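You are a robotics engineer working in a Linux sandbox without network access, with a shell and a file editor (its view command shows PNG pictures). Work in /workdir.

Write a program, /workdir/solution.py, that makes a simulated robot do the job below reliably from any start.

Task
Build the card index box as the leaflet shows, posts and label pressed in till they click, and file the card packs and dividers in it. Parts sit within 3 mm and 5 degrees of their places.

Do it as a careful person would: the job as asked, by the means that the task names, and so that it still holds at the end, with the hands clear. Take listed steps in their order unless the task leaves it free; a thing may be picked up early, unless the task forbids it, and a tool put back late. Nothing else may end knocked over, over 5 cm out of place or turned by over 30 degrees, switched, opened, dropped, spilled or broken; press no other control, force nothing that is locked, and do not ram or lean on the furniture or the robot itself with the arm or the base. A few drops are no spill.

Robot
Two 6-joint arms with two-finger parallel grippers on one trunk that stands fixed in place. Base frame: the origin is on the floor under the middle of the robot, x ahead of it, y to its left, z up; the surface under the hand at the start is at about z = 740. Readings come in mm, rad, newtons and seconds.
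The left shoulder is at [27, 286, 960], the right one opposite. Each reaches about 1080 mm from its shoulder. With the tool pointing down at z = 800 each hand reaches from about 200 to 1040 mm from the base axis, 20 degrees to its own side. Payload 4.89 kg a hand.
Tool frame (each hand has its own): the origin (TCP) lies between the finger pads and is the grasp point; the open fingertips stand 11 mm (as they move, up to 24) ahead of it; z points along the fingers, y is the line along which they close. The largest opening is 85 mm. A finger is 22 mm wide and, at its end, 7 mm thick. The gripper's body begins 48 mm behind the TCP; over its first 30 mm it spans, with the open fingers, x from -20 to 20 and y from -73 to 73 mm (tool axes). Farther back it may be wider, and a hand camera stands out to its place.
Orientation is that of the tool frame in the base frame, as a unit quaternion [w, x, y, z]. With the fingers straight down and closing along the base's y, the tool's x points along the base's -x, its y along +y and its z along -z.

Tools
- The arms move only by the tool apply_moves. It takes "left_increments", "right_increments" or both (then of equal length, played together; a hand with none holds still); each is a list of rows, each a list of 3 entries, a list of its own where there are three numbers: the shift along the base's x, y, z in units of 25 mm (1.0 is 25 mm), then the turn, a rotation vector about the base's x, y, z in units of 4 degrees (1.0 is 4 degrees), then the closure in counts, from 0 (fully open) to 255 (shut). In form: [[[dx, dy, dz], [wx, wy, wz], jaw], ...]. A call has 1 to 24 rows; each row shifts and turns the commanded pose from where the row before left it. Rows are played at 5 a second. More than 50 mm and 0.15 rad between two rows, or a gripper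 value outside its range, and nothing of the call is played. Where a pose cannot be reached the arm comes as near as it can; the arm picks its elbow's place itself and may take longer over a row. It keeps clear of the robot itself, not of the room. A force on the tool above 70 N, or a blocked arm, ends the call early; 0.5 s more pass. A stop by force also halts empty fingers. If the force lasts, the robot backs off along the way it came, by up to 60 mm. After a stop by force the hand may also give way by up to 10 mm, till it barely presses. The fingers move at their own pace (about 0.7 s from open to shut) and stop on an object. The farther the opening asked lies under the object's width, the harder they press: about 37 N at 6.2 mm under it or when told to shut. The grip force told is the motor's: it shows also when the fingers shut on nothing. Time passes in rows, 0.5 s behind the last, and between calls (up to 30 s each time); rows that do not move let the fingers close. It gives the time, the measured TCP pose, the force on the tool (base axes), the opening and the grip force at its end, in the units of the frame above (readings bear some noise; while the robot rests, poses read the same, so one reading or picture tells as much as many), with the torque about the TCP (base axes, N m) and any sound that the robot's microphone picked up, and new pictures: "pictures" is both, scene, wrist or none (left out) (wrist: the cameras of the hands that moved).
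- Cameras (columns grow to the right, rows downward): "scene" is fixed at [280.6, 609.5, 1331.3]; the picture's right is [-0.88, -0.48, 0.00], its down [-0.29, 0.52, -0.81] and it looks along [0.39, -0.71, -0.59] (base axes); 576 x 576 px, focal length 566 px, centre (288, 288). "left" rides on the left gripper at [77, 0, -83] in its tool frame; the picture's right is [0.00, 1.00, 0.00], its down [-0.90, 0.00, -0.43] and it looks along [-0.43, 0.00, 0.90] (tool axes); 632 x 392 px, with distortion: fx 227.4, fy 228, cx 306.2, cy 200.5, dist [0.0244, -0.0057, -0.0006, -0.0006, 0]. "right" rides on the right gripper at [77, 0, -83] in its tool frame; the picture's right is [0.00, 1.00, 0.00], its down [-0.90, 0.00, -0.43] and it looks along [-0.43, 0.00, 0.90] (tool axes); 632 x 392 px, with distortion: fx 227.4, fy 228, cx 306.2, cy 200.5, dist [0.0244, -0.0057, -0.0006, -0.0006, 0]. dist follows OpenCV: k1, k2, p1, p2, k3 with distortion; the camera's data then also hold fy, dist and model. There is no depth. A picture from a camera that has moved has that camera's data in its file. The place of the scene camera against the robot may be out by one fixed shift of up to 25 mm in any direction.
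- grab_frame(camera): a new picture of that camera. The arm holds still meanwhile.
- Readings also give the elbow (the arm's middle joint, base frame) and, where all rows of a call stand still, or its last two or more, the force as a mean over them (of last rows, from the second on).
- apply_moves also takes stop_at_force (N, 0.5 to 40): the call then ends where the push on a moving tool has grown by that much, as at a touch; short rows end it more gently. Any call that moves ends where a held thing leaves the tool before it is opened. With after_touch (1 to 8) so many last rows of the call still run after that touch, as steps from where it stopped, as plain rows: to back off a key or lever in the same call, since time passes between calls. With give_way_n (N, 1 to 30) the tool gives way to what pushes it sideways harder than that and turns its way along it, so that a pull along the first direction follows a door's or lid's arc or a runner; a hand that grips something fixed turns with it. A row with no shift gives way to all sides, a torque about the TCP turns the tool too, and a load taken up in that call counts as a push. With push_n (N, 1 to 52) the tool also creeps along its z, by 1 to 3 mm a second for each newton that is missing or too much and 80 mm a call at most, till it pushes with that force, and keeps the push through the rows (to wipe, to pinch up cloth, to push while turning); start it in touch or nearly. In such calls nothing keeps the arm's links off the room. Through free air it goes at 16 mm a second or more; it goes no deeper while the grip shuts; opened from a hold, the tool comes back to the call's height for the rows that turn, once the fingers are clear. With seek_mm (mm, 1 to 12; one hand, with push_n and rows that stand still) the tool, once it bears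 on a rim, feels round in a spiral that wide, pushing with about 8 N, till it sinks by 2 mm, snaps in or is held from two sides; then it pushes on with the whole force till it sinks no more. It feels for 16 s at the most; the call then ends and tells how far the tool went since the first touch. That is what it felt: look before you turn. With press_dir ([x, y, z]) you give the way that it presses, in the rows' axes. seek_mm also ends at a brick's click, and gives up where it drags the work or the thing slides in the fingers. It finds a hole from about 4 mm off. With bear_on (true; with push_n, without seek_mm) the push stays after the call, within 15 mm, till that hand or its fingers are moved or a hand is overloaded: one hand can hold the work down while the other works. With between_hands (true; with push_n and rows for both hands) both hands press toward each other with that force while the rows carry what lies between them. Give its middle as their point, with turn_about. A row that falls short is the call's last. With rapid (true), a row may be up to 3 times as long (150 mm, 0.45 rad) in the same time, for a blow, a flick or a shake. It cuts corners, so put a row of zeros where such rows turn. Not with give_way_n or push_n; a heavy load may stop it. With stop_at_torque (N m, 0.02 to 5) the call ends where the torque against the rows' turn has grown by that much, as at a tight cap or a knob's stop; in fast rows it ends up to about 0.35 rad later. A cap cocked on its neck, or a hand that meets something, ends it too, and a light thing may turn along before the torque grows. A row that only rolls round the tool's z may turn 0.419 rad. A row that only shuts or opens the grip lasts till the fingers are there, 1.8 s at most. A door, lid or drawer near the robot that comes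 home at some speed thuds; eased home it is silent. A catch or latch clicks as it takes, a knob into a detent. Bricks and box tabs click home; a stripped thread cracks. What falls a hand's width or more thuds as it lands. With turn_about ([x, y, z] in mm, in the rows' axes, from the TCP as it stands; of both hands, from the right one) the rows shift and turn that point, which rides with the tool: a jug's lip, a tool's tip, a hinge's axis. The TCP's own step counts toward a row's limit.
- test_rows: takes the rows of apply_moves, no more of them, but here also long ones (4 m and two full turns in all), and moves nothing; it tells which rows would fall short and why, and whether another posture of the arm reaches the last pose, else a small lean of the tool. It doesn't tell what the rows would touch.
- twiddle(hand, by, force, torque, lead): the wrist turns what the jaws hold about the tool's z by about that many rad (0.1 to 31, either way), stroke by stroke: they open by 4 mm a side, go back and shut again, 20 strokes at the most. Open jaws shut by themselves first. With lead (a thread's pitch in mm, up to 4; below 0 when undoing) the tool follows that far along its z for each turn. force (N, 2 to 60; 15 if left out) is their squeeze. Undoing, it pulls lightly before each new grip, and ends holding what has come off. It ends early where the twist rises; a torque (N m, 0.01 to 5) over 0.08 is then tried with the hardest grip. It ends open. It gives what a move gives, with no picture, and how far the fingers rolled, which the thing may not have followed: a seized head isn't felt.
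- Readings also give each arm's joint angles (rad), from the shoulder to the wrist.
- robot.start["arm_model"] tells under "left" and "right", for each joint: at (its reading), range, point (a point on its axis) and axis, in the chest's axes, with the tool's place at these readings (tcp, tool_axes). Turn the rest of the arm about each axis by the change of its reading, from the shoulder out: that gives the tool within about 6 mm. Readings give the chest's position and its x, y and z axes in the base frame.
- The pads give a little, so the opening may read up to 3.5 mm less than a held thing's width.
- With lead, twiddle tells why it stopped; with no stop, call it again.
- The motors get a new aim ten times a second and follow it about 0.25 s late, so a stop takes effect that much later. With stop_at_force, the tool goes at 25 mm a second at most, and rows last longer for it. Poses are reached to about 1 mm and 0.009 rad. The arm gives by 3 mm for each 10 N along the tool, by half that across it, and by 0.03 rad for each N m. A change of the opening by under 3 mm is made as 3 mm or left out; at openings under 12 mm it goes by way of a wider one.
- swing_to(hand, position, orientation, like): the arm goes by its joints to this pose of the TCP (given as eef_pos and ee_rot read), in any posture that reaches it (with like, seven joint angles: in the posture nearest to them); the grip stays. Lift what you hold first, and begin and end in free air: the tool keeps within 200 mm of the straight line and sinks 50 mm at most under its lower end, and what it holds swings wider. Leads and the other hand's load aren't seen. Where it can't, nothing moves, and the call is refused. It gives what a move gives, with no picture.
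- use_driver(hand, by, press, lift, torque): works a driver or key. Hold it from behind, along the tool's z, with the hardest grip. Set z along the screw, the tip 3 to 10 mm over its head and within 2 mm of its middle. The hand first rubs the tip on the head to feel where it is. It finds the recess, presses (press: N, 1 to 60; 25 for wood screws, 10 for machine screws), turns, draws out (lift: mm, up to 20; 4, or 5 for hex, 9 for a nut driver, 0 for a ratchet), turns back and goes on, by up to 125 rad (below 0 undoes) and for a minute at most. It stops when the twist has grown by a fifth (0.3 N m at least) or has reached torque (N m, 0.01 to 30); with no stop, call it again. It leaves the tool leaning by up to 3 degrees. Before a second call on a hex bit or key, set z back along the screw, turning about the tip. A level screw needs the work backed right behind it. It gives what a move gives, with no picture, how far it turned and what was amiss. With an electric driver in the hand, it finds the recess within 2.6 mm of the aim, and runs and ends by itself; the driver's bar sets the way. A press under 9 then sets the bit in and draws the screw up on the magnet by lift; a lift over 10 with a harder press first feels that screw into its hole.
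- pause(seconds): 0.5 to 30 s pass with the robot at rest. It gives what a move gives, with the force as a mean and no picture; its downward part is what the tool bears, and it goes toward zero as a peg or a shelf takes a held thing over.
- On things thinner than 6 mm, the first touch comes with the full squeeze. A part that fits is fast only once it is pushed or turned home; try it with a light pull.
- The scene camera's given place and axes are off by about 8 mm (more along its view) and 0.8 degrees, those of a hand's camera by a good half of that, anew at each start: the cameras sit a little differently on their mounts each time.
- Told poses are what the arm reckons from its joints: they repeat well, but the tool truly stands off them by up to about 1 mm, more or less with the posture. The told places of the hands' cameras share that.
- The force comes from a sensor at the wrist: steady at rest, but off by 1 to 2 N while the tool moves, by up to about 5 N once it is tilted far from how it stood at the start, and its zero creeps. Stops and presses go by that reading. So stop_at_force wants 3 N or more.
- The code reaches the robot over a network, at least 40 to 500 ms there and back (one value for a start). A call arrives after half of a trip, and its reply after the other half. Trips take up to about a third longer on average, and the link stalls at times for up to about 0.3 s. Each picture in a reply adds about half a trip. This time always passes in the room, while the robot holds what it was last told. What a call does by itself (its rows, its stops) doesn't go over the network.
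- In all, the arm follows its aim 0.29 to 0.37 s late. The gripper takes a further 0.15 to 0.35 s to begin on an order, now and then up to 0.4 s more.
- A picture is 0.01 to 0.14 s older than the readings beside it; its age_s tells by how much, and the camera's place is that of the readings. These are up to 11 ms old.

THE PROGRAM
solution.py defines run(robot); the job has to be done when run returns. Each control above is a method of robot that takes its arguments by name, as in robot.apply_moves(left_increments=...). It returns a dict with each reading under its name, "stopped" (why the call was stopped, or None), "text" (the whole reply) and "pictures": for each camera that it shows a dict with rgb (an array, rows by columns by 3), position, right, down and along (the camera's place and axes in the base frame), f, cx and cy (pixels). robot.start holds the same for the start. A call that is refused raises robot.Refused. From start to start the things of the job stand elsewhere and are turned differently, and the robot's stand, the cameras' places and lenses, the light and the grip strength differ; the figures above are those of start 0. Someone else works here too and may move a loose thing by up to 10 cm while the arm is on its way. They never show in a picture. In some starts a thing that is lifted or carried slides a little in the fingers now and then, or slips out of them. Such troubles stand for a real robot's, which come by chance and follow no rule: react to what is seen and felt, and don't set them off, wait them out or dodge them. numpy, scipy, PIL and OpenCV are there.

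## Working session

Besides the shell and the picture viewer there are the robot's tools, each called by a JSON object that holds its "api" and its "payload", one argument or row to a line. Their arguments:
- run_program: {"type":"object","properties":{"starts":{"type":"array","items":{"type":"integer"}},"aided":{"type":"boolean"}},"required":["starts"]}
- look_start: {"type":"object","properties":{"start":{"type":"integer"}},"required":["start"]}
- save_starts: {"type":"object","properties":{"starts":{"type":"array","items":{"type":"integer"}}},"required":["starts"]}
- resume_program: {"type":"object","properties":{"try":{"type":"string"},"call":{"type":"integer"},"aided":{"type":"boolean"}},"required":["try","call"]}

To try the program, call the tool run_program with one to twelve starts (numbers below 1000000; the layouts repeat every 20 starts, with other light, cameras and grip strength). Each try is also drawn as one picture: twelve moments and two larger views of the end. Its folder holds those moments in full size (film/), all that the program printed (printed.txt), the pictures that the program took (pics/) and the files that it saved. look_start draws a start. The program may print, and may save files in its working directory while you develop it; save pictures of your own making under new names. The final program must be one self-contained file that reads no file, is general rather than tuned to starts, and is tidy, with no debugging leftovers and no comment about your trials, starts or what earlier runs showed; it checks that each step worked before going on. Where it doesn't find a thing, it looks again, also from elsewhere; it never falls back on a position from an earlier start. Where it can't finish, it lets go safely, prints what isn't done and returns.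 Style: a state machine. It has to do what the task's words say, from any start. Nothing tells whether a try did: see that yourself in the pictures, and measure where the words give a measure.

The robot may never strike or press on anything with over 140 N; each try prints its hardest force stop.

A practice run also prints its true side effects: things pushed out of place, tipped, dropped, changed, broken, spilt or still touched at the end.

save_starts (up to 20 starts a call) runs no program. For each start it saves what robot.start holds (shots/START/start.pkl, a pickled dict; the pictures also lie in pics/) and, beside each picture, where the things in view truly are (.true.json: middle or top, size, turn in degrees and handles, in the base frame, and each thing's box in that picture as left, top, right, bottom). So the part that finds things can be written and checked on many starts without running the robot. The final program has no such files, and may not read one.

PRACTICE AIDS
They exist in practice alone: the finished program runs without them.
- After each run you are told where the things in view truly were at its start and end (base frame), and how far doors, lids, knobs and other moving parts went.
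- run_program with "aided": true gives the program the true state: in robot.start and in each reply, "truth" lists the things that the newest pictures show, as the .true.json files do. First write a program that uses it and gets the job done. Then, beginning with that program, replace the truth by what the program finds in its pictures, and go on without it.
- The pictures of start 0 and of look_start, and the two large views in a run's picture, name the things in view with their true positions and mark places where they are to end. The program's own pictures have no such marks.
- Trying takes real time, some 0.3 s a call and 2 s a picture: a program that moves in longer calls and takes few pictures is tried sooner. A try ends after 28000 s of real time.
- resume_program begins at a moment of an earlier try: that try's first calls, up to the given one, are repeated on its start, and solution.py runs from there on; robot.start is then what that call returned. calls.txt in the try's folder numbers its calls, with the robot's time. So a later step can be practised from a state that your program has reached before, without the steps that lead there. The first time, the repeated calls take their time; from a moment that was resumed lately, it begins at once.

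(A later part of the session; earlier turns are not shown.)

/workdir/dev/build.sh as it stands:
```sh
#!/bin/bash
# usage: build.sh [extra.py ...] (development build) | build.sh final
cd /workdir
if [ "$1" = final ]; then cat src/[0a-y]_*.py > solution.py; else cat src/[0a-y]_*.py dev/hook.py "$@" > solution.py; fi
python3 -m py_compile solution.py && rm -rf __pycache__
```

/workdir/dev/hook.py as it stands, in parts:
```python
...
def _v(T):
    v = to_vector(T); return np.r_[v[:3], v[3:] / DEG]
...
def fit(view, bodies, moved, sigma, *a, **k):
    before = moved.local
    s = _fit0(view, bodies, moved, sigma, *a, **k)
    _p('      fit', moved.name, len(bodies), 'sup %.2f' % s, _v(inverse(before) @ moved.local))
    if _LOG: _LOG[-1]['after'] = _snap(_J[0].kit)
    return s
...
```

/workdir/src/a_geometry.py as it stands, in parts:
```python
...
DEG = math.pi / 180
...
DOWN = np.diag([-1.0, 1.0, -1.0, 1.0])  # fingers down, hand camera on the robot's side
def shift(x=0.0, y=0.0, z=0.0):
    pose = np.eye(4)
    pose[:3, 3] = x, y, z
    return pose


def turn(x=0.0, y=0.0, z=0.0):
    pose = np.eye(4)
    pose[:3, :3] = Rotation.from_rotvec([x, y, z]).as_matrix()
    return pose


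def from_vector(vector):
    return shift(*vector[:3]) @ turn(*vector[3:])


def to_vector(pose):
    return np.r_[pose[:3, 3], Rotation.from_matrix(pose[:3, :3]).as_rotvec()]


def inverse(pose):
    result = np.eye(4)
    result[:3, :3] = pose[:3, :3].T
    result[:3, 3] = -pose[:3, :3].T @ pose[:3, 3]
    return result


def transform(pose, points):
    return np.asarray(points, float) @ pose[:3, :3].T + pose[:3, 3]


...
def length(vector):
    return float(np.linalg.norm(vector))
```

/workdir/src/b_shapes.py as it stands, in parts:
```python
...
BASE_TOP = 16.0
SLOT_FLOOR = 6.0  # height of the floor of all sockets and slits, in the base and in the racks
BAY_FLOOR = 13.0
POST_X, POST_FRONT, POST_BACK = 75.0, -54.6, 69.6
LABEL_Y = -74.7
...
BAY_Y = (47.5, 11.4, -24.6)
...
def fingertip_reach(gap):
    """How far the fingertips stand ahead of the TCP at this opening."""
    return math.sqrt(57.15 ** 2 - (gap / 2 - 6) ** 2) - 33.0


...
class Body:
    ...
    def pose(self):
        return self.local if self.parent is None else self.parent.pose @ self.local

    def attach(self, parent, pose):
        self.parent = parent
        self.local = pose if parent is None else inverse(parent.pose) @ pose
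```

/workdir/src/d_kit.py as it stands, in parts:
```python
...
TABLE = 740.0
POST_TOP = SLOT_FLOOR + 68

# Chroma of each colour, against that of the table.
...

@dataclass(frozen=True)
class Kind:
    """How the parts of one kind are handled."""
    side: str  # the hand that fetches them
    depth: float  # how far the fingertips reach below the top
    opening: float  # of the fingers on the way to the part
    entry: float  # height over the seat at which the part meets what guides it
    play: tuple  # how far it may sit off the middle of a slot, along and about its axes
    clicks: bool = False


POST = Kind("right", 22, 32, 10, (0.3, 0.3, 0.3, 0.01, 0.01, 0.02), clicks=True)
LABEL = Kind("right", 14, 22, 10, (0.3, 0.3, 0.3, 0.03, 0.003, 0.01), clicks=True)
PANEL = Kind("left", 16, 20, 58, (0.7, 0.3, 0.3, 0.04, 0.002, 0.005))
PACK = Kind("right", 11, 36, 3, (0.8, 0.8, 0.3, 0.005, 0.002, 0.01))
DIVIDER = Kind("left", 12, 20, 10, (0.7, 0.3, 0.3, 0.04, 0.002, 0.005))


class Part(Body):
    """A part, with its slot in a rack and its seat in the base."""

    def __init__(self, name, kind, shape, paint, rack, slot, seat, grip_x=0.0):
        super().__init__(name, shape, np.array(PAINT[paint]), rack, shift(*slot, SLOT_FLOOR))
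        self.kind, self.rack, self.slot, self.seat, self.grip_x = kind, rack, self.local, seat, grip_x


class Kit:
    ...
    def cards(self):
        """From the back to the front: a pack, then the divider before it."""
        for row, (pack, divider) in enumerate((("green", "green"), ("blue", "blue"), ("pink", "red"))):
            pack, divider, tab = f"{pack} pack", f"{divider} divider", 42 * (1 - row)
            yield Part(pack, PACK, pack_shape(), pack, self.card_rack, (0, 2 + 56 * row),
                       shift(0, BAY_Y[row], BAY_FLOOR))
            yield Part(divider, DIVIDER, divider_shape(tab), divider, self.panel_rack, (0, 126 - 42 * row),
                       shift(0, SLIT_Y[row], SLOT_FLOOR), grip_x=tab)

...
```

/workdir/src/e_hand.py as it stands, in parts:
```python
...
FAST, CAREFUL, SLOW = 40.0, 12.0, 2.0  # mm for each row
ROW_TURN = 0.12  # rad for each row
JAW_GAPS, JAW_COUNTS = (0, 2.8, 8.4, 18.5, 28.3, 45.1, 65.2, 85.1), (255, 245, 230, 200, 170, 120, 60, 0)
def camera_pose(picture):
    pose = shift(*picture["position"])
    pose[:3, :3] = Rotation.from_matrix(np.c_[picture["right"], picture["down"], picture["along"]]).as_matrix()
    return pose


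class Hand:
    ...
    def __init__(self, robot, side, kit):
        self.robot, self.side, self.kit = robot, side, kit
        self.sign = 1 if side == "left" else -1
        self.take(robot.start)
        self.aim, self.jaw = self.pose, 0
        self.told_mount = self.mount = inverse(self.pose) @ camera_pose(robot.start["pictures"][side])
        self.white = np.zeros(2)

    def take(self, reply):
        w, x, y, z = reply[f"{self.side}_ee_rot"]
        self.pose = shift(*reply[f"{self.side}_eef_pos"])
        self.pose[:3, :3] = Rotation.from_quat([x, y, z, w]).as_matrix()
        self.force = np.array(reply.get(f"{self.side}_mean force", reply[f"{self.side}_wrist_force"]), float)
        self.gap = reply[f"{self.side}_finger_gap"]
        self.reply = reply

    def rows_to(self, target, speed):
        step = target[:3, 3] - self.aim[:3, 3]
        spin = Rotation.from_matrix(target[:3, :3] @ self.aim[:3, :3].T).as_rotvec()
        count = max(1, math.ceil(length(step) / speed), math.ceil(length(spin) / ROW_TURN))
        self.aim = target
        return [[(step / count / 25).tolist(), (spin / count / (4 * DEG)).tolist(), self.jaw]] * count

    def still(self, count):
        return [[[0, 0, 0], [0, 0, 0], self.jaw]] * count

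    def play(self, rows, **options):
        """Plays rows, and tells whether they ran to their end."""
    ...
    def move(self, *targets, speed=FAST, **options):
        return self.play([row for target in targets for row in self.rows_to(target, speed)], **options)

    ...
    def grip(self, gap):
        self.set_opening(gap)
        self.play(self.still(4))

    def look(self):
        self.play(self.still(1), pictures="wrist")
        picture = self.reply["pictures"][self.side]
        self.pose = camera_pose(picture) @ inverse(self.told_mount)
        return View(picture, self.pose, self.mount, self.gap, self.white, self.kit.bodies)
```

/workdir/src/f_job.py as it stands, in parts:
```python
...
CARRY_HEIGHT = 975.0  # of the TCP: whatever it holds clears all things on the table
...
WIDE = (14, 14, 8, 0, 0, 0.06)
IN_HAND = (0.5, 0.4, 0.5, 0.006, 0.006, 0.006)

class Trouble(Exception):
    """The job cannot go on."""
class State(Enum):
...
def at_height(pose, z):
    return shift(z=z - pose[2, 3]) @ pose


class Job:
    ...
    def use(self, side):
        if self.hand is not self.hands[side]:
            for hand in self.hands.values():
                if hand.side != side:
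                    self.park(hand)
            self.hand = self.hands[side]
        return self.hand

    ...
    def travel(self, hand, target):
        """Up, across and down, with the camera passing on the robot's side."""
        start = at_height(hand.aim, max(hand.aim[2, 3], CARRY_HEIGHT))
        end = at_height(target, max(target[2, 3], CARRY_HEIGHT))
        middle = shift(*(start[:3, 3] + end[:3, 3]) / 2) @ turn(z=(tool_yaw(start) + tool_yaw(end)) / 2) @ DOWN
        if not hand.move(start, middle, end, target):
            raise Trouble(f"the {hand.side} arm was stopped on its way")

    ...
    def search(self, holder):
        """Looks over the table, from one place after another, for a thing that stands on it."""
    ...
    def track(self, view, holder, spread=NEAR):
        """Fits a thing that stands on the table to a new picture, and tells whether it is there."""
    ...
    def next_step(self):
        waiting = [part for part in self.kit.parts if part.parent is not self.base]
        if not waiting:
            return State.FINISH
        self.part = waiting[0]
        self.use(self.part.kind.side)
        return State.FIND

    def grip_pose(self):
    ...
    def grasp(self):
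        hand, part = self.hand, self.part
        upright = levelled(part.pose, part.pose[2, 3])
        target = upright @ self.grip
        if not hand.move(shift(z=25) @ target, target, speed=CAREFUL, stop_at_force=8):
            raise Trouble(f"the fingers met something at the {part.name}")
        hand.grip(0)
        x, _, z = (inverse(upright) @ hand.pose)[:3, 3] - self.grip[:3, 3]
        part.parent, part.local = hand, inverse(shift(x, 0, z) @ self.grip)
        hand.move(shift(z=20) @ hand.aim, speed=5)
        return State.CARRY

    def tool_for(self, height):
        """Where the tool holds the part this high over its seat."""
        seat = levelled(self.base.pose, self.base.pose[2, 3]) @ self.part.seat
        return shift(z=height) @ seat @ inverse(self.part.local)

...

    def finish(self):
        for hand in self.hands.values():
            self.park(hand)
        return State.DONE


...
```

View /workdir/runs/009_start0/film.png

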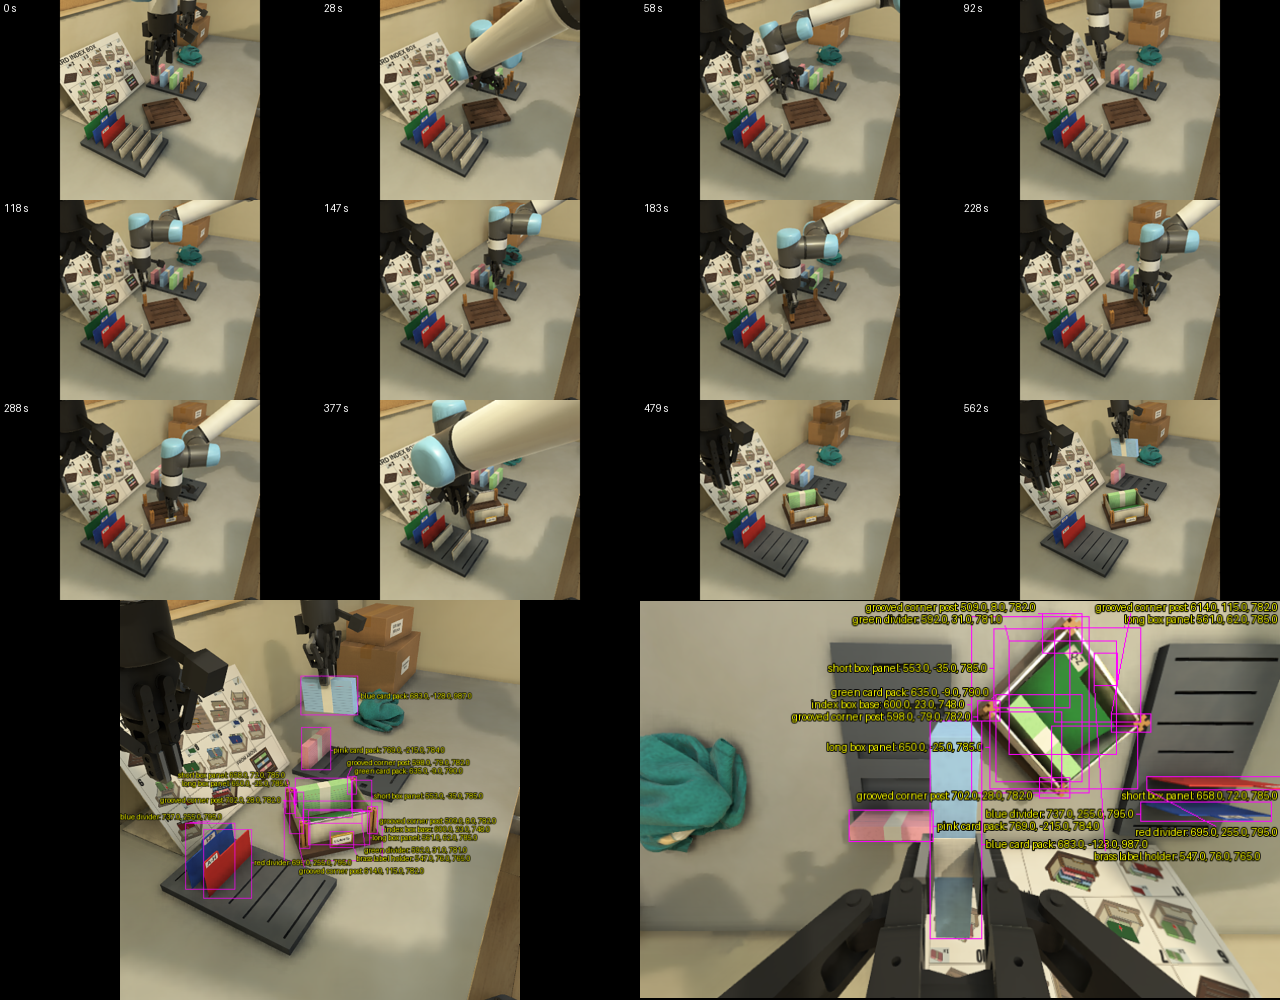

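```bash
cd /workdir; cat > dev/brief.py <<'E'
import sys,re
t=open(sys.argv[1]+'/trace.txt').read().split('\n')
pat=sys.argv[2] if len(sys.argv)>2 else '.'
cur=''
for l in t:
    if l and l[0]!=' ': cur=l
    if not re.search(pat,cur): continue
    l=re.sub(r"\{'stopped in row.*?\"\}?$|; the commanded pose.*",'',l)
    l=re.sub(r" T \[.*?\]",'',l); l=re.sub(r' +',' ',l).replace('[ ','[').replace(' ]',']').replace("stopped in row","ROW").replace("'stop_at_force'","saf")
    if l.startswith(' look'): print(l.strip(),end=':'); continue
    if re.match(r' #\d+ t\d+ . 1 \[',l): continue
    print(l[:200])
E
python3 dev/brief.py runs/009_start0 '(ALIGN|INSERT|PRESS|CHECK) (post [34]|label)|(GRASP|CARRY|ALIGN|INSERT|CHECK) (back|left|green)|(INSERT|CHECK) (front|right)'; python3 - <<'E'
import re
t=open('/workdir/runs/009_start0/texts.txt').read()
print(re.findall(r'stopped in row.*',t)[0])
E
```

```text
ALIGN post 3
 #84 t183 r 7 [613.9 114.9 839.3] e [-0.2 0.74 0.15] F [0. 0.2 0.1] gap 16.1 36.5 
look 25: fit post 3 1 sup 0.72 [-0.34 -0.58 0.08 -0.32 0.07 -0.01]
 fit base 3 sup 0.87 [-0.2 0.05 -0.22 -0.15 0.19 0.09]
 -> off seat [-0.43 0.3 22.31 0.47 -0.19 0.02]
INSERT post 3
 #86 t186 r 2 [613.7 115. 830.3] e [-0.36 0.74 0.43] F [-0.2 0.3 0.3] gap 16.1 36.8 
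 #87 t188 r 4 {saf: 5} [613.7 114.9 819.8] e [-0.36 0.64 4.93] F [-0.4 0.8 1.] gap 16.1 37.2 ROW 4 (right hand): touch
 -> off seat [-0.31 -0.36 2.54 0.45 -0.13 0.09]
PRESS post 3
 #90 t193 r 4 [613.5 114.6 864.2] e [-0.2 -0.3 -0.6] F [-0.3 -0.8 -0.1] gap 0.0 28.6 
 #91 t195 r 2 [613.5 114.8 845.8] e [-0.2 -0.1 -0.21] F [-0.3 0.6 0.7] gap 0.0 28.5 
 #92 t196 r 3 {saf: 5} [613.7 114.8 841.2] e [0. -0.1 5.19] F [-0.1 0.3 0.8] gap 0.0 28.6 ROW 3 (right hand): touch
 #93 t199 r 8 {'push_n': 15} [614.1 115.3 841.] e [0.4 0.5 -0.2] F [-1.9 -0.9 15.8] gap 0.0 26.9 
 #94 t201 r 8 {'push_n': 30} [613.8 114.8 840.] e [0.1 0. -1.2] F [-6.7 -4.8 29.9] gap 0.0 27.0 {'heard': 'snap'}
 #95 t204 r 8 {'push_n': 50} [614.3 115. 840.] e [0.6 0.2 -1.2] F [-8.3 -8.3 49.4] gap 0.0 26.5 
 #96 t205 r 4 [613.8 114.2 859.5] e [-0.5 -0.8 -25.5] F [-0.2 0.7 0.1] gap 0.0 28.9 
 -> off seat [-0.31 -0.36 2.54 0.45 -0.13 0.09]
CHECK post 3
look 26: fit base 4 sup 0.90 [0.16 -0.24 -0.22 -0.02 0.18 -0.23]
 fit post 3 1 sup 0.78 [-0.21 -0.13 0.07 -0.1 -0.77 -0.49]
 -> off seat [-0.21 -0.13 0.07 -0.1 -0.77 -0.49]
ALIGN post 4
 #106 t227 r 7 [509.3 8.8 839.] e [-0.19 0.9 -0.29] F [0.4 0.5 1.] gap 16.1 36.7 
look 29: fit post 4 1 sup 0.76 [-0.17 -0.58 -0.11 -0.38 0.14 -0.09]
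 fit base 4 sup 0.72 [-0.14 0.11 0.05 -0.42 0.32 -0.15]
 -> off seat [-0.19 -1. 22.95 0.03 -0.29 0.01]
INSERT post 4
 #108 t230 r 3 [509.5 9. 828.6] e [-0.24 0.72 -0.57] F [-0.5 0. -0.1] gap 16.1 36.7 
 #109 t232 r 4 {saf: 5} [509.7 8.9 818.7] e [-0.04 0.62 4.53] F [-0.6 -0.4 1.5] gap 16.1 36.7 ROW 4 (right hand): touch
 -> off seat [-0.63 -1. 2.53 0.04 -0.18 0.]
PRESS post 4
 #112 t238 r 4 [509.3 8.7 863.5] e [-0.4 -0.2 -0.2] F [-0.3 0.4 -0.1] gap 0.0 28.9 
 #113 t239 r 2 [509.4 8.7 845.6] e [-0.3 -0.2 -0.26] F [-0.2 0.5 1.1] gap 0.0 28.3 
 #114 t241 r 3 {saf: 5} [509.3 8.9 841.1] e [-0.4 0. 5.24] F [-0.2 -0.6 0.5] gap 0.0 29.2 ROW 3 (right hand): touch
 #115 t243 r 8 {'push_n': 15} [509.9 8.7 839.8] e [0.6 -0.2 -1.3] F [-3.4 -2.7 16.8] gap 0.0 27.0 {'heard': 'snap'}
 #116 t246 r 8 {'push_n': 30} [510.2 8.8 839.7] e [0.9 -0.1 -1.4] F [-5.6 -4.7 30.5] gap 0.0 26.4 
 #117 t248 r 8 {'push_n': 50} [510.6 9.2 839.9] e [1.3 0.3 -1.2] F [-7.5 -6. 49.9] gap 0.0 26.6 
 #118 t250 r 4 [510.3 8.4 862.5] e [-0.3 -0.8 -22.4] F [0. -0.1 0.7] gap 0.0 28.2 
 -> off seat [-0.63 -1. 2.53 0.04 -0.18 0.]
CHECK post 4
look 30: fit base 5 sup 0.85 [0.18 -0.24 0.15 -0.34 0.11 -0.14]
 fit post 4 1 sup 0.84 [-0.08 -0.1 0.1 0.06 -0.38 0.07]
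 -> off seat [-0.08 -0.1 0.1 0.06 -0.38 0.07]
ALIGN label holder
 #128 t272 r 9 [546.8 75.6 812.6] e [-0.59 0.49 0.05] F [-0.6 -0.7 -0.6] gap 4.8 34.2 
look 33: fit label holder 1 sup 0.82 [-0.48 -0.66 0.21 -0.45 0.1 -0.2]
 fit base 5 sup 0.87 [-0.28 -0.06 0.02 -0.18 0.07 0.03]
 -> off seat [0.74 -0.75 22.14 -0.25 -0.33 -0.48]
INSERT label holder
 #130 t275 r 2 [546.6 75.6 803.8] e [-1.08 0.36 0.18] F [0.2 -0.7 -0.2] gap 4.8 34.4 
 #131 t276 r 4 {saf: 5} [547.3 76. 793.7] e [-0.38 0.76 5.08] F [0.7 0.3 0.8] gap 4.8 34.1 ROW 4 (right hand): touch
 -> off seat [-0.02 -0.84 2.85 0.17 -0.41 -0.04]
PRESS label holder
 #134 t282 r 4 [546.9 75.9 837.9] e [-0.4 -0.1 -0.8] F [-0.2 0.5 -0.4] gap 0.0 29.8 
 #135 t284 r 3 [546.8 75.7 811.5] e [-0.5 -0.3 -0.58] F [0. 0.7 0.6] gap 0.0 29.6 
 #136 t285 r 3 {saf: 5} [547.2 76. 806.9] e [-0.1 0. 4.82] F [-0.8 -0.6 1.7] gap 0.0 26.7 ROW 3 (right hand): touch
 #137 t288 r 8 {'push_n': 15} [547.4 75.7 805.9] e [0.2 -0.3 -1.] F [-3.1 -2.5 14.7] gap 0.0 26.9 {'heard': 'snap'}
 #138 t290 r 8 {'push_n': 30} [546.3 77.1 804.8] e [-0.9 1.1 -2.1] F [-9. -1.1 30.4] gap 0.0 26.7 
 #139 t293 r 8 {'push_n': 50} [545.1 78.2 804.] e [-2.1 2.2 -2.9] F [-14.6 -0.8 49.4] gap 0.0 26.8 
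 #140 t294 r 4 [546.9 75.2 825.9] e [1.8 -3. -23.1] F [-0.7 0.8 0.6] gap 0.0 29.3 
 -> off seat [-0.02 -0.84 2.85 0.17 -0.41 -0.04]
CHECK label holder
look 34: fit base 6 sup 0.87 [0.05 0.03 -0.04 -0.24 0.11 0.03]
 fit label holder 1 sup 0.64 [0. 0.11 0.02 -0.31 -0. 0.27]
 -> off seat [0. 0.11 0.02 -0.31 -0. 0.27]
GRASP back panel
 #148 t317 l 5 {saf: 8} [529.4 254.2 812.1] e [0.47 -0.2 1.62] F [-0.4 0.4 0.3] gap 20.0 0.0 
 #149 t319 l 4 [529.4 254.2 812.2] e [0.47 -0.2 1.72] F [-0.7 0.3 0.2] gap 2.8 32.1 
 #150 t321 l 4 [528.9 254. 832.4] e [-0.03 -0.4 1.92] F [-0.4 0.5 0.1] gap 2.8 31.7 
CARRY back panel
 #151 t324 l 13 [649.8 -26.7 977.] e [-0.07 -0.45 2.] F [-0.5 0.1 0.] gap 2.8 32.3 
look 37: fit back panel 1 sup 0.67 [-0.34 -0.56 0.02 -0.05 0.08 -0.09]
 fit base 6 sup 0.89 [-0.28 0.01 0.23 0.38 0.14 0.2]
ALIGN back panel
 #153 t328 l 5 [650.6 -26.8 896.] e [0.18 -0.4 2.1] F [0.1 0.4 0.3] gap 2.8 31.2 
look 38: fit back panel 1 sup 0.58 [-0.34 -0.57 0.06 -0.05 0.07 -0.01]
 fit base 6 sup 0.81 [-0.36 -0.59 -0.11 0.27 0.18 -0.02]
 -> off seat [-0.11 1.22 72.25 -0.14 -0.11 0.24]
INSERT back panel
 #155 t331 l 2 [650.2 -26. 886.1] e [-0.04 -0.24 1.58] F [-0.7 -0.3 0.4] gap 2.8 31.9 
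 #156 t335 l 16 {saf: 5} [650.1 -25.6 824.2] e [-0.14 0.16 2.68] F [-0.6 0.5 0.1] gap 2.8 31.3 
 -> off seat [-0.18 0.11 0.35 -0.06 -0.09 0.2]
CHECK back panel
look 39: fit base 6 sup 0.89 [0.08 0.25 -0.23 0.22 0.11 0.06]
 fit back panel 1 sup 0.56 [0. -0. 0.05 0.12 -0. -0.11]
 -> off seat [0. -0. 0.05 0.12 -0. -0.11]
INSERT front panel
 #169 t362 l 2 [560.2 61.2 888.] e [-0.3 -0.23 2.43] F [0.1 -0.2 0.2] gap 2.8 32.1 
 #170 t366 l 16 {saf: 5} [560.3 61.2 825.9] e [-0.2 -0.23 3.33] F [-0.2 0.1 0.] gap 2.8 32.0 
 -> off seat [0.28 0.6 1.29 0.56 -0.21 0.15]
CHECK front panel
look 43: fit base 6 sup 0.92 [0.04 0.03 0.24 -0.04 0.35 0.11]
 fit front panel 1 sup 0.92 [-0.03 -0.23 0.02 -0.38 0. 0.06]
 -> off seat [-0.03 -0.23 0.02 -0.38 0. 0.06]
GRASP left panel
 #177 t382 l 5 {saf: 8} [570.2 254.8 813.9] e [-0.26 -0.18 3.16] F [0. 0.4 0.5] gap 20.0 0.1 
 #178 t384 l 4 [570.5 254.8 814.] e [0.04 -0.18 3.26] F [1.3 -0.1 0.6] gap 2.8 31.9 
 #179 t386 l 4 [570.6 254.9 833.8] e [0.14 -0.08 3.06] F [-0.1 0.5 0.1] gap 2.8 31.7 
CARRY left panel
 #180 t390 l 13 [658.2 72.2 978.7] e [-0.08 0.66 3.7] F [-0.4 0.9 0.] gap 2.8 31.4 
look 45: fit left panel 1 sup 0.52 [-0.03 0.3 0.01 -0.02 -0.02 0.13]
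 fit base 6 sup 0.88 [-0.04 -0.33 0.23 -0.15 0.53 0.1]
ALIGN left panel
 #182 t393 l 4 [657.8 71.6 899.2] e [-0.01 -0.04 3.74] F [-0.4 0. 0.3] gap 2.8 31.7 
look 46: fit left panel 1 sup 0.76 [-0.03 0.52 0.03 -0.1 0. 0.35]
 fit base 6 sup 0.84 [0.07 0.02 0.13 -0.11 0.46 0.04]
 -> off seat [-0.28 0.56 72.61 -0.84 0.1 0.22]
INSERT left panel
 #184 t395 l 2 [657.9 72. 889.8] e [0.4 0.6 3.47] F [-0.4 0.4 0.3] gap 2.8 32.1 
 #185 t400 l 16 {saf: 5} [657.5 72. 827.6] e [0. 0.6 4.27] F [2.4 1.6 1.1] gap 3.2 31.8 
 -> off seat [-0.33 0.5 1.68 -0.52 -0.21 0.29]
CHECK left panel
look 47: fit base 6 sup 0.83 [0.38 -0.02 0.01 -0.03 0.39 -0.08]
 fit left panel 1 sup 0.49 [0. 0.01 0.03 -0.44 0. 0.12]
 -> off seat [0. 0.01 0.03 -0.44 0. 0.12]
INSERT right panel
 #200 t432 l 2 [554.3 -35.9 891.3] e [0.21 0.1 3.96] F [-0.6 0. -0.3] gap 2.8 31.9 
 #201 t436 l 16 {saf: 5} [554.3 -36. 828.6] e [0.21 0. 4.26] F [-0.2 0.5 -0.4] gap 2.8 31.4 
 -> off seat [-0.2 -0.19 2.56 0.23 0.25 -0.14]
CHECK right panel
look 51: fit base 6 sup 0.86 [-0.08 -0.17 0.4 -0.07 0.15 0.05]
 fit right panel 1 sup 0.59 [-0.09 0. 0.04 -0.01 -0. 0.11]
 -> off seat [-0.09 0. 0.04 -0.01 -0. 0.11]
GRASP green pack
 #208 t455 r 5 {saf: 8} [657.6 -213.8 834.5] e [0.39 1.46 -0.47] F [-0.4 0.4 1.2] gap 36.1 0.0 
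 #209 t457 r 4 [657.7 -213.8 834.7] e [0.49 1.46 -0.27] F [-0.1 -0.1 1.2] gap 22.1 36.9 
 #210 t459 r 4 [657.2 -214.1 855.1] e [-0.01 1.16 0.13] F [-0.1 0.1 -1.1] gap 22.1 36.7 
CARRY green pack
 #211 t462 r 13 [635. -7.5 974.5] e [0.02 1.3 -0.5] F [-0.5 -0.3 -1.4] gap 22.1 36.6 
look 53: fit green pack 1 sup 0.71 [-0.75 -0.1 0.51 -0.01 0.2 -0.01]
 fit base 6 sup 0.88 [-0.35 0.82 1.01 0.08 0.3 -0.04]
ALIGN green pack
 #213 t466 r 6 [635.7 -8.2 857.8] e [0.16 1.32 0.64] F [-0.3 -0.3 -1.3] gap 22.1 37.0 
look 54: fit green pack 1 sup 0.79 [-0.84 -0.13 0.28 -0.02 0.29 0.01]
 fit base 6 sup 0.91 [-0.28 0.14 0.15 0.06 0.28 -0.15]
 -> off seat [-1.38 -0.71 15.49 -0.22 -0.2 0.23]
INSERT green pack
 #215 t468 r 2 [635.8 -7.9 847.7] e [-0. 1.58 0.17] F [-0.4 -0.6 -0.9] gap 22.1 36.7 
 #216 t470 r 2 {saf: 5} [635.6 -8.4 844.1] e [-0.2 1.08 4.57] F [0.3 0.7 -0.9] gap 22.1 37.2 ROW 2 (right hand): touch
 -> off seat [-0.9 -1.22 2.52 -0.26 -0.16 -0.28]
CHECK green pack
look 55: fit base 6 sup 0.84 [0.38 -0.24 -0.06 -0.07 0.2 0.06]
 fit green pack 1 sup 0.94 [-0.24 -0.24 0.16 0.03 -0.04 -0.21]
 -> off seat [-0.24 -0.24 0.16 0.03 -0.04 -0.21]
GRASP green divider
 #223 t488 l 5 {saf: 8} [780.5 212.1 861.5] e [0.05 -0.82 4.14] F [0. 0.5 0.6] gap 20.0 0.0 
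 #224 t490 l 4 [780.5 212.1 861.5] e [0.05 -0.82 4.14] F [-0.2 0.5 0.6] gap 2.1 30.4 
 #225 t492 l 4 [780.4 212.3 880.9] e [-0.05 -0.62 3.54] F [-0.2 0.5 -0.2] gap 2.1 30.6 
CARRY green divider
 #226 t495 l 12 [591.4 -28.8 978.7] e [-0.28 -0.73 3.7] F [-0.6 0.7 -0.3] gap 2.1 30.4 
look 57: fit green divider 1 sup 0.94 [0.44 0.27 -0.12 0.24 -0.14 -0.07]
 fit base 6 sup 0.93 [0.43 0.41 1.29 0.3 0.07 0.1]
ALIGN green divider
 #228 t499 l 5 [591.9 -28.9 887.3] e [-0.17 -0.15 3.93] F [0.1 -0.1 0.4] gap 2.1 30.4 
look 58: fit green divider 1 sup 0.89 [0.03 -0.43 0. -0.14 -0.01 0.2]
 fit base 6 sup 0.87 [-0.49 -0.31 1.15 0.27 0.24 -0.04]
 -> off seat [-0.36 -0.23 25.9 -0.4 -0.09 0.54]
INSERT green divider
 #230 t501 l 2 [591.9 -28.9 878.3] e [0.05 -0.8 4.1] F [-0.3 -0.1 -0.2] gap 2.1 30.2 
 #231 t503 l 4 {saf: 5} [591.9 -29. 871.3] e [0.05 -0.9 12.1] F [-0.2 0.4 0.3] gap 2.1 30.4 ROW 4 (left hand): touch
 -> off seat [0.41 1.24 10. -0. -0.18 0.04]
CHECK green divider
look 59: fit base 6 sup 0.57 [0.23 -0.42 1.53 -0.11 0.19 -0.01]
 fit green divider 1 sup 0.39 [-0.02 0.09 0. 0.24 -0. 0.04]
 -> off seat [-0.02 0.09 0. 0.24 -0. 0.04]
stopped in row 3 (right hand): the force on the tool changed by as much as was asked; the commanded pose now lies on the row's line, as far along as the tool got
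```

```bash
cd /workdir; cat > dev/x1.py <<'E'

def _DEV(job):
    rng=np.random.default_rng(1)
    h=job.use('left')
    def err():
        T=inverse(h.aim)@h.pose; v=_v(T); foot=transform(T,[0,0,100])-[0,0,100]
        return np.r_[v[:3],v[3:],foot[:2]]
    R={}
    def note(k): R.setdefault(k,[]).append(err())
    for i in range(14):
        T=shift(rng.uniform(560,720),rng.uniform(-100,80),900)@turn(z=rng.uniform(-1.5,1.5))@DOWN
        h.move(shift(z=60)@T); h.move(T,speed=20); note('a arrive')
        h.play(h.still(1)); note('b still1')
        h.play(h.still(8)); note('c still8')
        T=T@from_vector(np.r_[rng.normal(0,.6,2),8,rng.normal(0,.005,3)])
        h.move(T,speed=4); note('d corrected+8 down')
        h.move(T@shift(z=3),speed=3,stop_at_force=5); note('e 3 down')
        T=h.aim
        h.move(*[T@from_vector(a*np.array([1.5,1.5,0,.012,.012,.02])) for a in (1,-.8,.6,-.45,.3,-.2,.1,0)]); note('f dither')
        h.move(T@shift(z=3),speed=3,stop_at_force=5); note('g 3 down')
        h.move(h.aim@shift(z=8),speed=8); note('h 8 down')
    for k,a in R.items():
        a=np.array(a); print(k.ljust(20),'mean',a.mean(0),'sd',a.std(0))
    ks=list(R)
    for a,b in zip(ks,ks[1:]): print('change',b.ljust(20),(np.array(R[b])-np.array(R[a])).std(0))
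E
dev/build.sh dev/x1.py
```

```text
(no output)
```

{"api": "run_program", "payload": {
  "starts": [0,21],
  "aided": true
}}

```text
start 0: the program ran to its end; ended at 223 s after 127 calls; force stops 0; side effects: none; picture: runs/010_start0/film.png
truly, at the start (base frame, mm): index box base middle [601.0, 23.0, 748.0], turned -134.0 degrees; long box panel middle [530.0, 255.0, 775.0], turned -90.0 degrees; short box panel middle [572.0, 255.0, 775.0], turned -90.0 degrees; long box panel middle [614.0, 255.0, 775.0], turned -90.0 degrees; short box panel middle [656.0, 255.0, 775.0], turned -90.0 degrees; red divider middle [695.0, 255.0, 795.0], turned -90.0 degrees; blue divider middle [737.0, 255.0, 795.0], turned -90.0 degrees; green divider middle [779.0, 255.0, 795.0], turned -90.0 degrees; pink card pack middle [769.0, -215.0, 784.0], turned -90.0 degrees; blue card pack middle [713.0, -215.0, 784.0], turned -90.0 degrees; green card pack middle [657.0, -215.0, 784.0], turned -90.0 degrees; grooved corner post middle [595.0, -149.0, 780.0], turned -90.0 degrees; grooved corner post middle [595.0, -193.0, 780.0], turned -90.0 degrees; grooved corner post middle [595.0, -237.0, 780.0], turned -90.0 degrees; grooved corner post middle [595.0, -281.0, 780.0], turned -90.0 degrees; brass label holder middle [537.0, -215.0, 763.0], turned -90.0 degrees
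truly, at the end (base frame, mm): index box base middle [601.0, 23.0, 748.0], turned -134.0 degrees; long box panel middle [530.0, 255.0, 775.0], turned -90.0 degrees; short box panel middle [572.0, 255.0, 775.0], turned -90.0 degrees; long box panel middle [614.0, 255.0, 775.0], turned -90.0 degrees; short box panel middle [656.0, 255.0, 775.0], turned -90.0 degrees; red divider middle [695.0, 255.0, 795.0], turned -90.0 degrees; blue divider middle [737.0, 255.0, 795.0], turned -90.0 degrees; green divider middle [779.0, 255.0, 795.0], turned -90.0 degrees; pink card pack middle [769.0, -215.0, 784.0], turned -90.0 degrees; blue card pack middle [713.0, -215.0, 784.0], turned -90.0 degrees; green card pack middle [657.0, -215.0, 784.0], turned -90.0 degrees; grooved corner post middle [595.0, -149.0, 780.0], turned -90.0 degrees; grooved corner post middle [595.0, -193.0, 780.0], turned -90.0 degrees; grooved corner post middle [595.0, -237.0, 780.0], turned -90.0 degrees; grooved corner post middle [595.0, -281.0, 780.0], turned -90.0 degrees; brass label holder middle [537.0, -215.0, 763.0], turned -90.0 degrees
a arrive             mean [ 0.89 -0.26  0.34 -0.03 -0.13 -0.03  0.66 -0.22] sd [0.46 1.05 0.56 0.15 0.12 0.11 0.59 1.05]
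b still1             mean [ 0.95 -0.29  0.23 -0.04 -0.14 -0.04  0.7  -0.22] sd [0.44 1.01 0.48 0.16 0.13 0.11 0.59 1.  ]
c still8             mean [ 0.93 -0.28  0.24 -0.04 -0.14 -0.04  0.68 -0.21] sd [0.46 1.01 0.5  0.16 0.13 0.11 0.61 1.  ]
d corrected+8 down   mean [ 0.92 -0.36  0.17  0.01 -0.06 -0.07  0.81 -0.37] sd [0.65 1.05 0.56 0.14 0.18 0.16 0.8  1.13]
e 3 down             mean [ 0.92 -0.34  0.13 -0.01 -0.07 -0.07  0.8  -0.33] sd [0.57 1.06 0.6  0.16 0.15 0.16 0.73 1.15]
f dither             mean [ 0.84 -0.21  0.21 -0.02 -0.16 -0.08  0.57 -0.18] sd [0.46 0.96 0.68 0.1  0.12 0.08 0.4  1.01]
g 3 down             mean [ 0.84 -0.24  0.24 -0.04 -0.15 -0.08  0.57 -0.18] sd [0.53 0.96 0.61 0.12 0.12 0.08 0.46 1.05]
h 8 down             mean [ 0.82 -0.28  0.24 -0.03 -0.15 -0.08  0.57 -0.23] sd [0.54 0.92 0.64 0.1  0.12 0.08 0.45 1.01]
change b still1             [0.13 0.07 0.23 0.04 0.03 0.03 0.15 0.13]
change c still8             [0.03 0.04 0.03 0.   0.   0.   0.03 0.04]
change d corrected+8 down   [0.33 0.31 0.36 0.22 0.2  0.17 0.54 0.49]
change e 3 down             [0.19 0.21 0.35 0.03 0.06 0.   0.21 0.23]
change f dither             [0.37 0.26 0.36 0.19 0.19 0.15 0.51 0.45]
change g 3 down             [0.2  0.1  0.27 0.05 0.02 0.   0.2  0.11]
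change h 8 down             [0.2  0.19 0.43 0.07 0.03 0.   0.22 0.27]
cpu 1 s, 127 calls, 0 looks

start 21: the program ran to its end; ended at 215 s after 127 calls; force stops 0; side effects: none; picture: runs/010_start21/film.png
truly, at the start (base frame, mm): index box base middle [643.0, -7.0, 748.0], turned 93.0 degrees; long box panel middle [530.0, 255.0, 775.0], turned -90.0 degrees; short box panel middle [572.0, 255.0, 775.0], turned -90.0 degrees; long box panel middle [614.0, 255.0, 775.0], turned -90.0 degrees; short box panel middle [656.0, 255.0, 775.0], turned -90.0 degrees; red divider middle [695.0, 255.0, 795.0], turned -90.0 degrees; blue divider middle [737.0, 255.0, 795.0], turned -90.0 degrees; green divider middle [779.0, 255.0, 795.0], turned -90.0 degrees; pink card pack middle [769.0, -215.0, 784.0], turned -90.0 degrees; blue card pack middle [713.0, -215.0, 784.0], turned -90.0 degrees; green card pack middle [657.0, -215.0, 784.0], turned -90.0 degrees; grooved corner post middle [595.0, -149.0, 780.0], turned -90.0 degrees; grooved corner post middle [595.0, -193.0, 780.0], turned -90.0 degrees; grooved corner post middle [595.0, -237.0, 780.0], turned -90.0 degrees; grooved corner post middle [595.0, -281.0, 780.0], turned -90.0 degrees; brass label holder middle [537.0, -215.0, 763.0], turned -90.0 degrees
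truly, at the end (base frame, mm): index box base middle [643.0, -7.0, 748.0], turned 93.0 degrees; long box panel middle [530.0, 255.0, 775.0], turned -90.0 degrees; short box panel middle [572.0, 255.0, 775.0], turned -90.0 degrees; long box panel middle [614.0, 255.0, 775.0], turned -90.0 degrees; short box panel middle [656.0, 255.0, 775.0], turned -90.0 degrees; red divider middle [695.0, 255.0, 795.0], turned -90.0 degrees; blue divider middle [737.0, 255.0, 795.0], turned -90.0 degrees; green divider middle [779.0, 255.0, 795.0], turned -90.0 degrees; pink card pack middle [769.0, -215.0, 784.0], turned -90.0 degrees; blue card pack middle [713.0, -215.0, 784.0], turned -90.0 degrees; green card pack middle [657.0, -215.0, 784.0], turned -90.0 degrees; grooved corner post middle [595.0, -149.0, 780.0], turned -90.0 degrees; grooved corner post middle [595.0, -193.0, 780.0], turned -90.0 degrees; grooved corner post middle [595.0, -237.0, 780.0], turned -90.0 degrees; grooved corner post middle [595.0, -281.0, 780.0], turned -90.0 degrees; brass label holder middle [537.0, -215.0, 763.0], turned -90.0 degrees
a arrive             mean [ 0.73 -0.43  0.4   0.03 -0.04  0.04  0.66 -0.49] sd [0.43 0.92 0.62 0.11 0.09 0.14 0.5  0.93]
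b still1             mean [ 0.72 -0.42  0.35  0.04 -0.05  0.04  0.64 -0.49] sd [0.47 0.9  0.5  0.1  0.07 0.14 0.5  0.91]
c still8             mean [ 0.71 -0.41  0.38  0.04 -0.05  0.04  0.63 -0.48] sd [0.48 0.9  0.51 0.1  0.07 0.14 0.51 0.9 ]
d corrected+8 down   mean [ 0.59 -0.38  0.61 -0.06  0.05  0.03  0.68 -0.28] sd [0.48 0.77 0.48 0.13 0.12 0.12 0.5  0.88]
e 3 down             mean [ 0.63 -0.38  0.56 -0.07  0.05  0.01  0.71 -0.25] sd [0.51 0.77 0.69 0.16 0.13 0.14 0.52 0.87]
f dither             mean [ 0.61 -0.28  0.5   0.01  0.05  0.    0.7  -0.29] sd [0.46 0.8  0.68 0.08 0.09 0.1  0.45 0.78]
g 3 down             mean [ 0.59 -0.29  0.5   0.01  0.05  0.    0.68 -0.3 ] sd [0.55 0.79 0.62 0.08 0.09 0.1  0.55 0.78]
h 8 down             mean [ 0.58 -0.38  0.61  0.01  0.05  0.    0.67 -0.39] sd [0.48 0.82 0.5  0.07 0.09 0.1  0.46 0.81]
change b still1             [0.1  0.04 0.23 0.01 0.04 0.   0.07 0.06]
change c still8             [0.02 0.03 0.05 0.   0.   0.   0.02 0.03]
change d corrected+8 down   [0.22 0.42 0.24 0.17 0.12 0.14 0.29 0.56]
change e 3 down             [0.15 0.17 0.34 0.06 0.03 0.06 0.15 0.1 ]
change f dither             [0.28 0.31 0.31 0.14 0.1  0.18 0.36 0.4 ]
change g 3 down             [0.2  0.17 0.29 0.   0.   0.   0.2  0.17]
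change h 8 down             [0.16 0.21 0.32 0.04 0.04 0.   0.19 0.25]
cpu 0 s, 127 calls, 0 looks
```

```bash
cd /workdir; python3 - <<'E'
p='src/b_shapes.py'; s=open(p).read()
s=s.replace('''SLOT_FLOOR = 6.0  # height of the floor of all sockets and slits, in the base and in the racks
BAY_FLOOR = 13.0
''','''RACK_FLOOR, SOCKET_FLOOR, BAY_FLOOR = 6.0, 8.0, 12.0  # heights at which the parts stand
''')
open(p,'w').write(s)
p='src/d_kit.py'; s=open(p).read()
s=s.replace("shift(*slot, SLOT_FLOOR)","shift(*slot, RACK_FLOOR)").replace("POST_TOP = SLOT_FLOOR + 68\n","").replace("SLOT_FLOOR","SOCKET_FLOOR")
a=s.index("@dataclass"); b=s.index("class Part(")
s=s[:a]+'''@dataclass(frozen=True)
class Kind:
    """How the parts of one kind are handled."""
    side: str  # the hand that fetches them
    depth: float  # how far the fingertips reach below the top
    opening: float  # of the fingers on the way to the part
    entry: float  # height over the seat at which the part meets what guides it
    push: float  # N with which it is slid in
    play: tuple  # how far it may sit off the middle of a slot, along and about its axes
    lean: float = 0.0  # it goes in leaning forward, which leaves room for the finger behind it
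    clicks: bool = False


POST = Kind("right", 22, 32, 8, 9, (0.3, 0.3, 0.3, 0.01, 0.01, 0.02), clicks=True)
LABEL = Kind("right", 14, 22, 8, 8, (0.3, 0.3, 0.3, 0.03, 0.003, 0.01), clicks=True)
PANEL = Kind("left", 17, 20, 60, 7, (0.7, 0.3, 0.3, 0.04, 0.002, 0.005))
PACK = Kind("right", 11, 36, 4, 5, (0.8, 0.8, 0.3, 0.005, 0.002, 0.01), lean=7 * DEG)
DIVIDER = Kind("left", 14, 20, 8, 5, (0.7, 0.3, 0.3, 0.04, 0.002, 0.005))


'''+s[b:]
s=s.replace('''                       shift(0, BAY_Y[row], BAY_FLOOR))''','''                       shift(0, BAY_Y[row], BAY_FLOOR), grip_x=36 if row == 2 else 0)''')
open(p,'w').write(s)

p='src/e_hand.py'; s=open(p).read()
s=s.replace('''        self.reply = reply
''','''        self.reply = reply
        self.clicked |= "snap" in reply.get("heard", "")
''').replace('''        self.take(robot.start)
''','''        self.clicked = False
        self.take(robot.start)
''')
s=s.replace('''        self.pose = camera_pose(picture) @ inverse(self.told_mount)
''','''        self.aim = self.pose = camera_pose(picture) @ inverse(self.told_mount)
''')
open(p,'w').write(s)

p='src/f_job.py'; s=open(p).read()
s=s.replace("IN_HAND = (0.5, 0.4, 0.5, 0.006, 0.006, 0.006)","IN_HAND = (0.8, 0.7, 0.5, 0.008, 0.008, 0.008)")
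s=s.replace('''        self.use(self.part.kind.side)
''','''        self.use(self.part.kind.side)
        self.misses = 0
''')
a=s.index('    def tool_for(self'); b=s.index('    def finish(self):')
s=s[:a]+'''    def goal(self, height):
        """Where the part is when it stands this high over its seat, ready to go in."""
        edge = shift(y=-self.part.shape.size[1] / 2)
        lean = shift(y=3 * self.part.kind.lean) @ edge @ turn(x=self.part.kind.lean) @ inverse(edge)
        return self.base.pose @ shift(z=height) @ self.part.seat @ lean

    def tool_for(self, height):
        return self.goal(height) @ inverse(self.part.local)

    def height_over_seat(self):
        return (inverse(self.goal(0)) @ self.part.pose)[2, 3]

    def fit_held(self, view):
        self.part.local = self.held
        return fit(view, [self.part], self.part, IN_HAND, None, shift(*self.grip[:3, 3]))

    def carry(self):
        self.travel(self.hand, at_height(self.tool_for(0), CARRY_HEIGHT))
        view = self.hand.look()
        self.fit_held(view)
        if not self.track(view, self.base):
            self.search(self.base)
            return State.CARRY
        return State.ALIGN

    def align(self):
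        hand, part = self.hand, self.part
        if not hand.move(self.tool_for(part.kind.entry + 10), speed=10, stop_at_force=6):
            raise Trouble(f"the {part.name} met something over the base")
        view = hand.look()
        self.fit_held(view)
        if not self.track(view, self.base):
            return State.CARRY
        return State.INSERT

    def line_up(self, goal):
        """Corrects the aim until the readings put the part's foot at the goal."""
        hand, part = self.hand, self.part
        half = part.shape.size[0] / 2
        for attempt in range(8):
            error = to_vector(inverse(part.pose) @ goal)
            skew = abs(error[5]) * half
            if attempt and abs(error[0]) < 0.3 and abs(error[1]) < 0.2 and skew < 0.2 and abs(error[2]) < 1:
                return
            error[3:5] *= length(error[3:5]) > 0.5 * DEG
            error[5] *= skew > 0.15
            aim = part.pose @ from_vector(error) @ inverse(part.pose) @ hand.aim
            hand.move(shift(z=4) @ aim, aim, speed=6)

    def insert(self):
        hand, part = self.hand, self.part
        hand.clicked = False
        self.line_up(self.goal(part.kind.entry + 2))
        hand.move(shift(z=-self.height_over_seat() - 2) @ hand.aim, speed=3, stop_at_force=part.kind.push)
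        if self.height_over_seat() < (2.0 if part.kind is PACK else 3.0):
            return State.RELEASE
        self.misses += 1
        hand.move(shift(z=part.kind.entry + 10 - self.height_over_seat()) @ hand.aim, speed=CAREFUL)
        if self.misses > 5:
            raise Trouble(f"the {part.name} does not go in")
        return State.ALIGN

    def release(self):
        hand, part = self.hand, self.part
        part.attach(self.base, part.pose)
        hand.grip(part.shape.size[1] + 6)
        hand.move(hand.aim @ shift(z=-part.kind.depth - 6), speed=5)
        if part.kind.clicks and not hand.clicked:
            return State.PRESS
        return State.CHECK

    def press(self):
        hand, part = self.hand, self.part
        hand.grip(0)
        top = self.base.pose @ part.seat @ shift(z=part.shape.size[2] + fingertip_reach(0))
        hand.move(at_height(hand.aim, top[2, 3] - 1), speed=3, stop_at_force=5)
        for force in (14, 22, 30, 38, 46, 52):
            if not hand.clicked:
                relief = shift(*hand.force[:2] / SIDE_STIFFNESS)
                hand.play(hand.rows_to(relief @ hand.aim, FAST) + hand.still(6), push_n=force)
        hand.move(shift(z=30) @ hand.aim, speed=CAREFUL)
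        hand.aim = hand.pose
        if not hand.clicked:
            raise Trouble(f"the {part.name} does not click")
        return State.CHECK

    def check(self):
        self.hand.move(shift(z=35) @ self.hand.aim)
        view = self.hand.look()
        self.part.local = self.part.seat
        self.track(view, self.base)
        fit(view, [self.part], self.part, self.part.kind.play, 1.5 * np.array(self.part.kind.play))
        return State.NEXT_STEP

'''+s[b:]
s=s.replace('''        hand.move(shift(z=20) @ hand.aim, speed=5)
''','''        self.held = part.local
        hand.move(shift(z=20) @ hand.aim, speed=5)
''')
open(p,'w').write(s)
p='src/e_hand.py'; s=open(p).read()
s=s.replace("ROW_TURN = 0.12","SIDE_STIFFNESS = 6.7  # N for each mm that the arm gives across the tool\nROW_TURN = 0.12")
open(p,'w').write(s)
E
dev/build.sh
```

```text
(no output)
```

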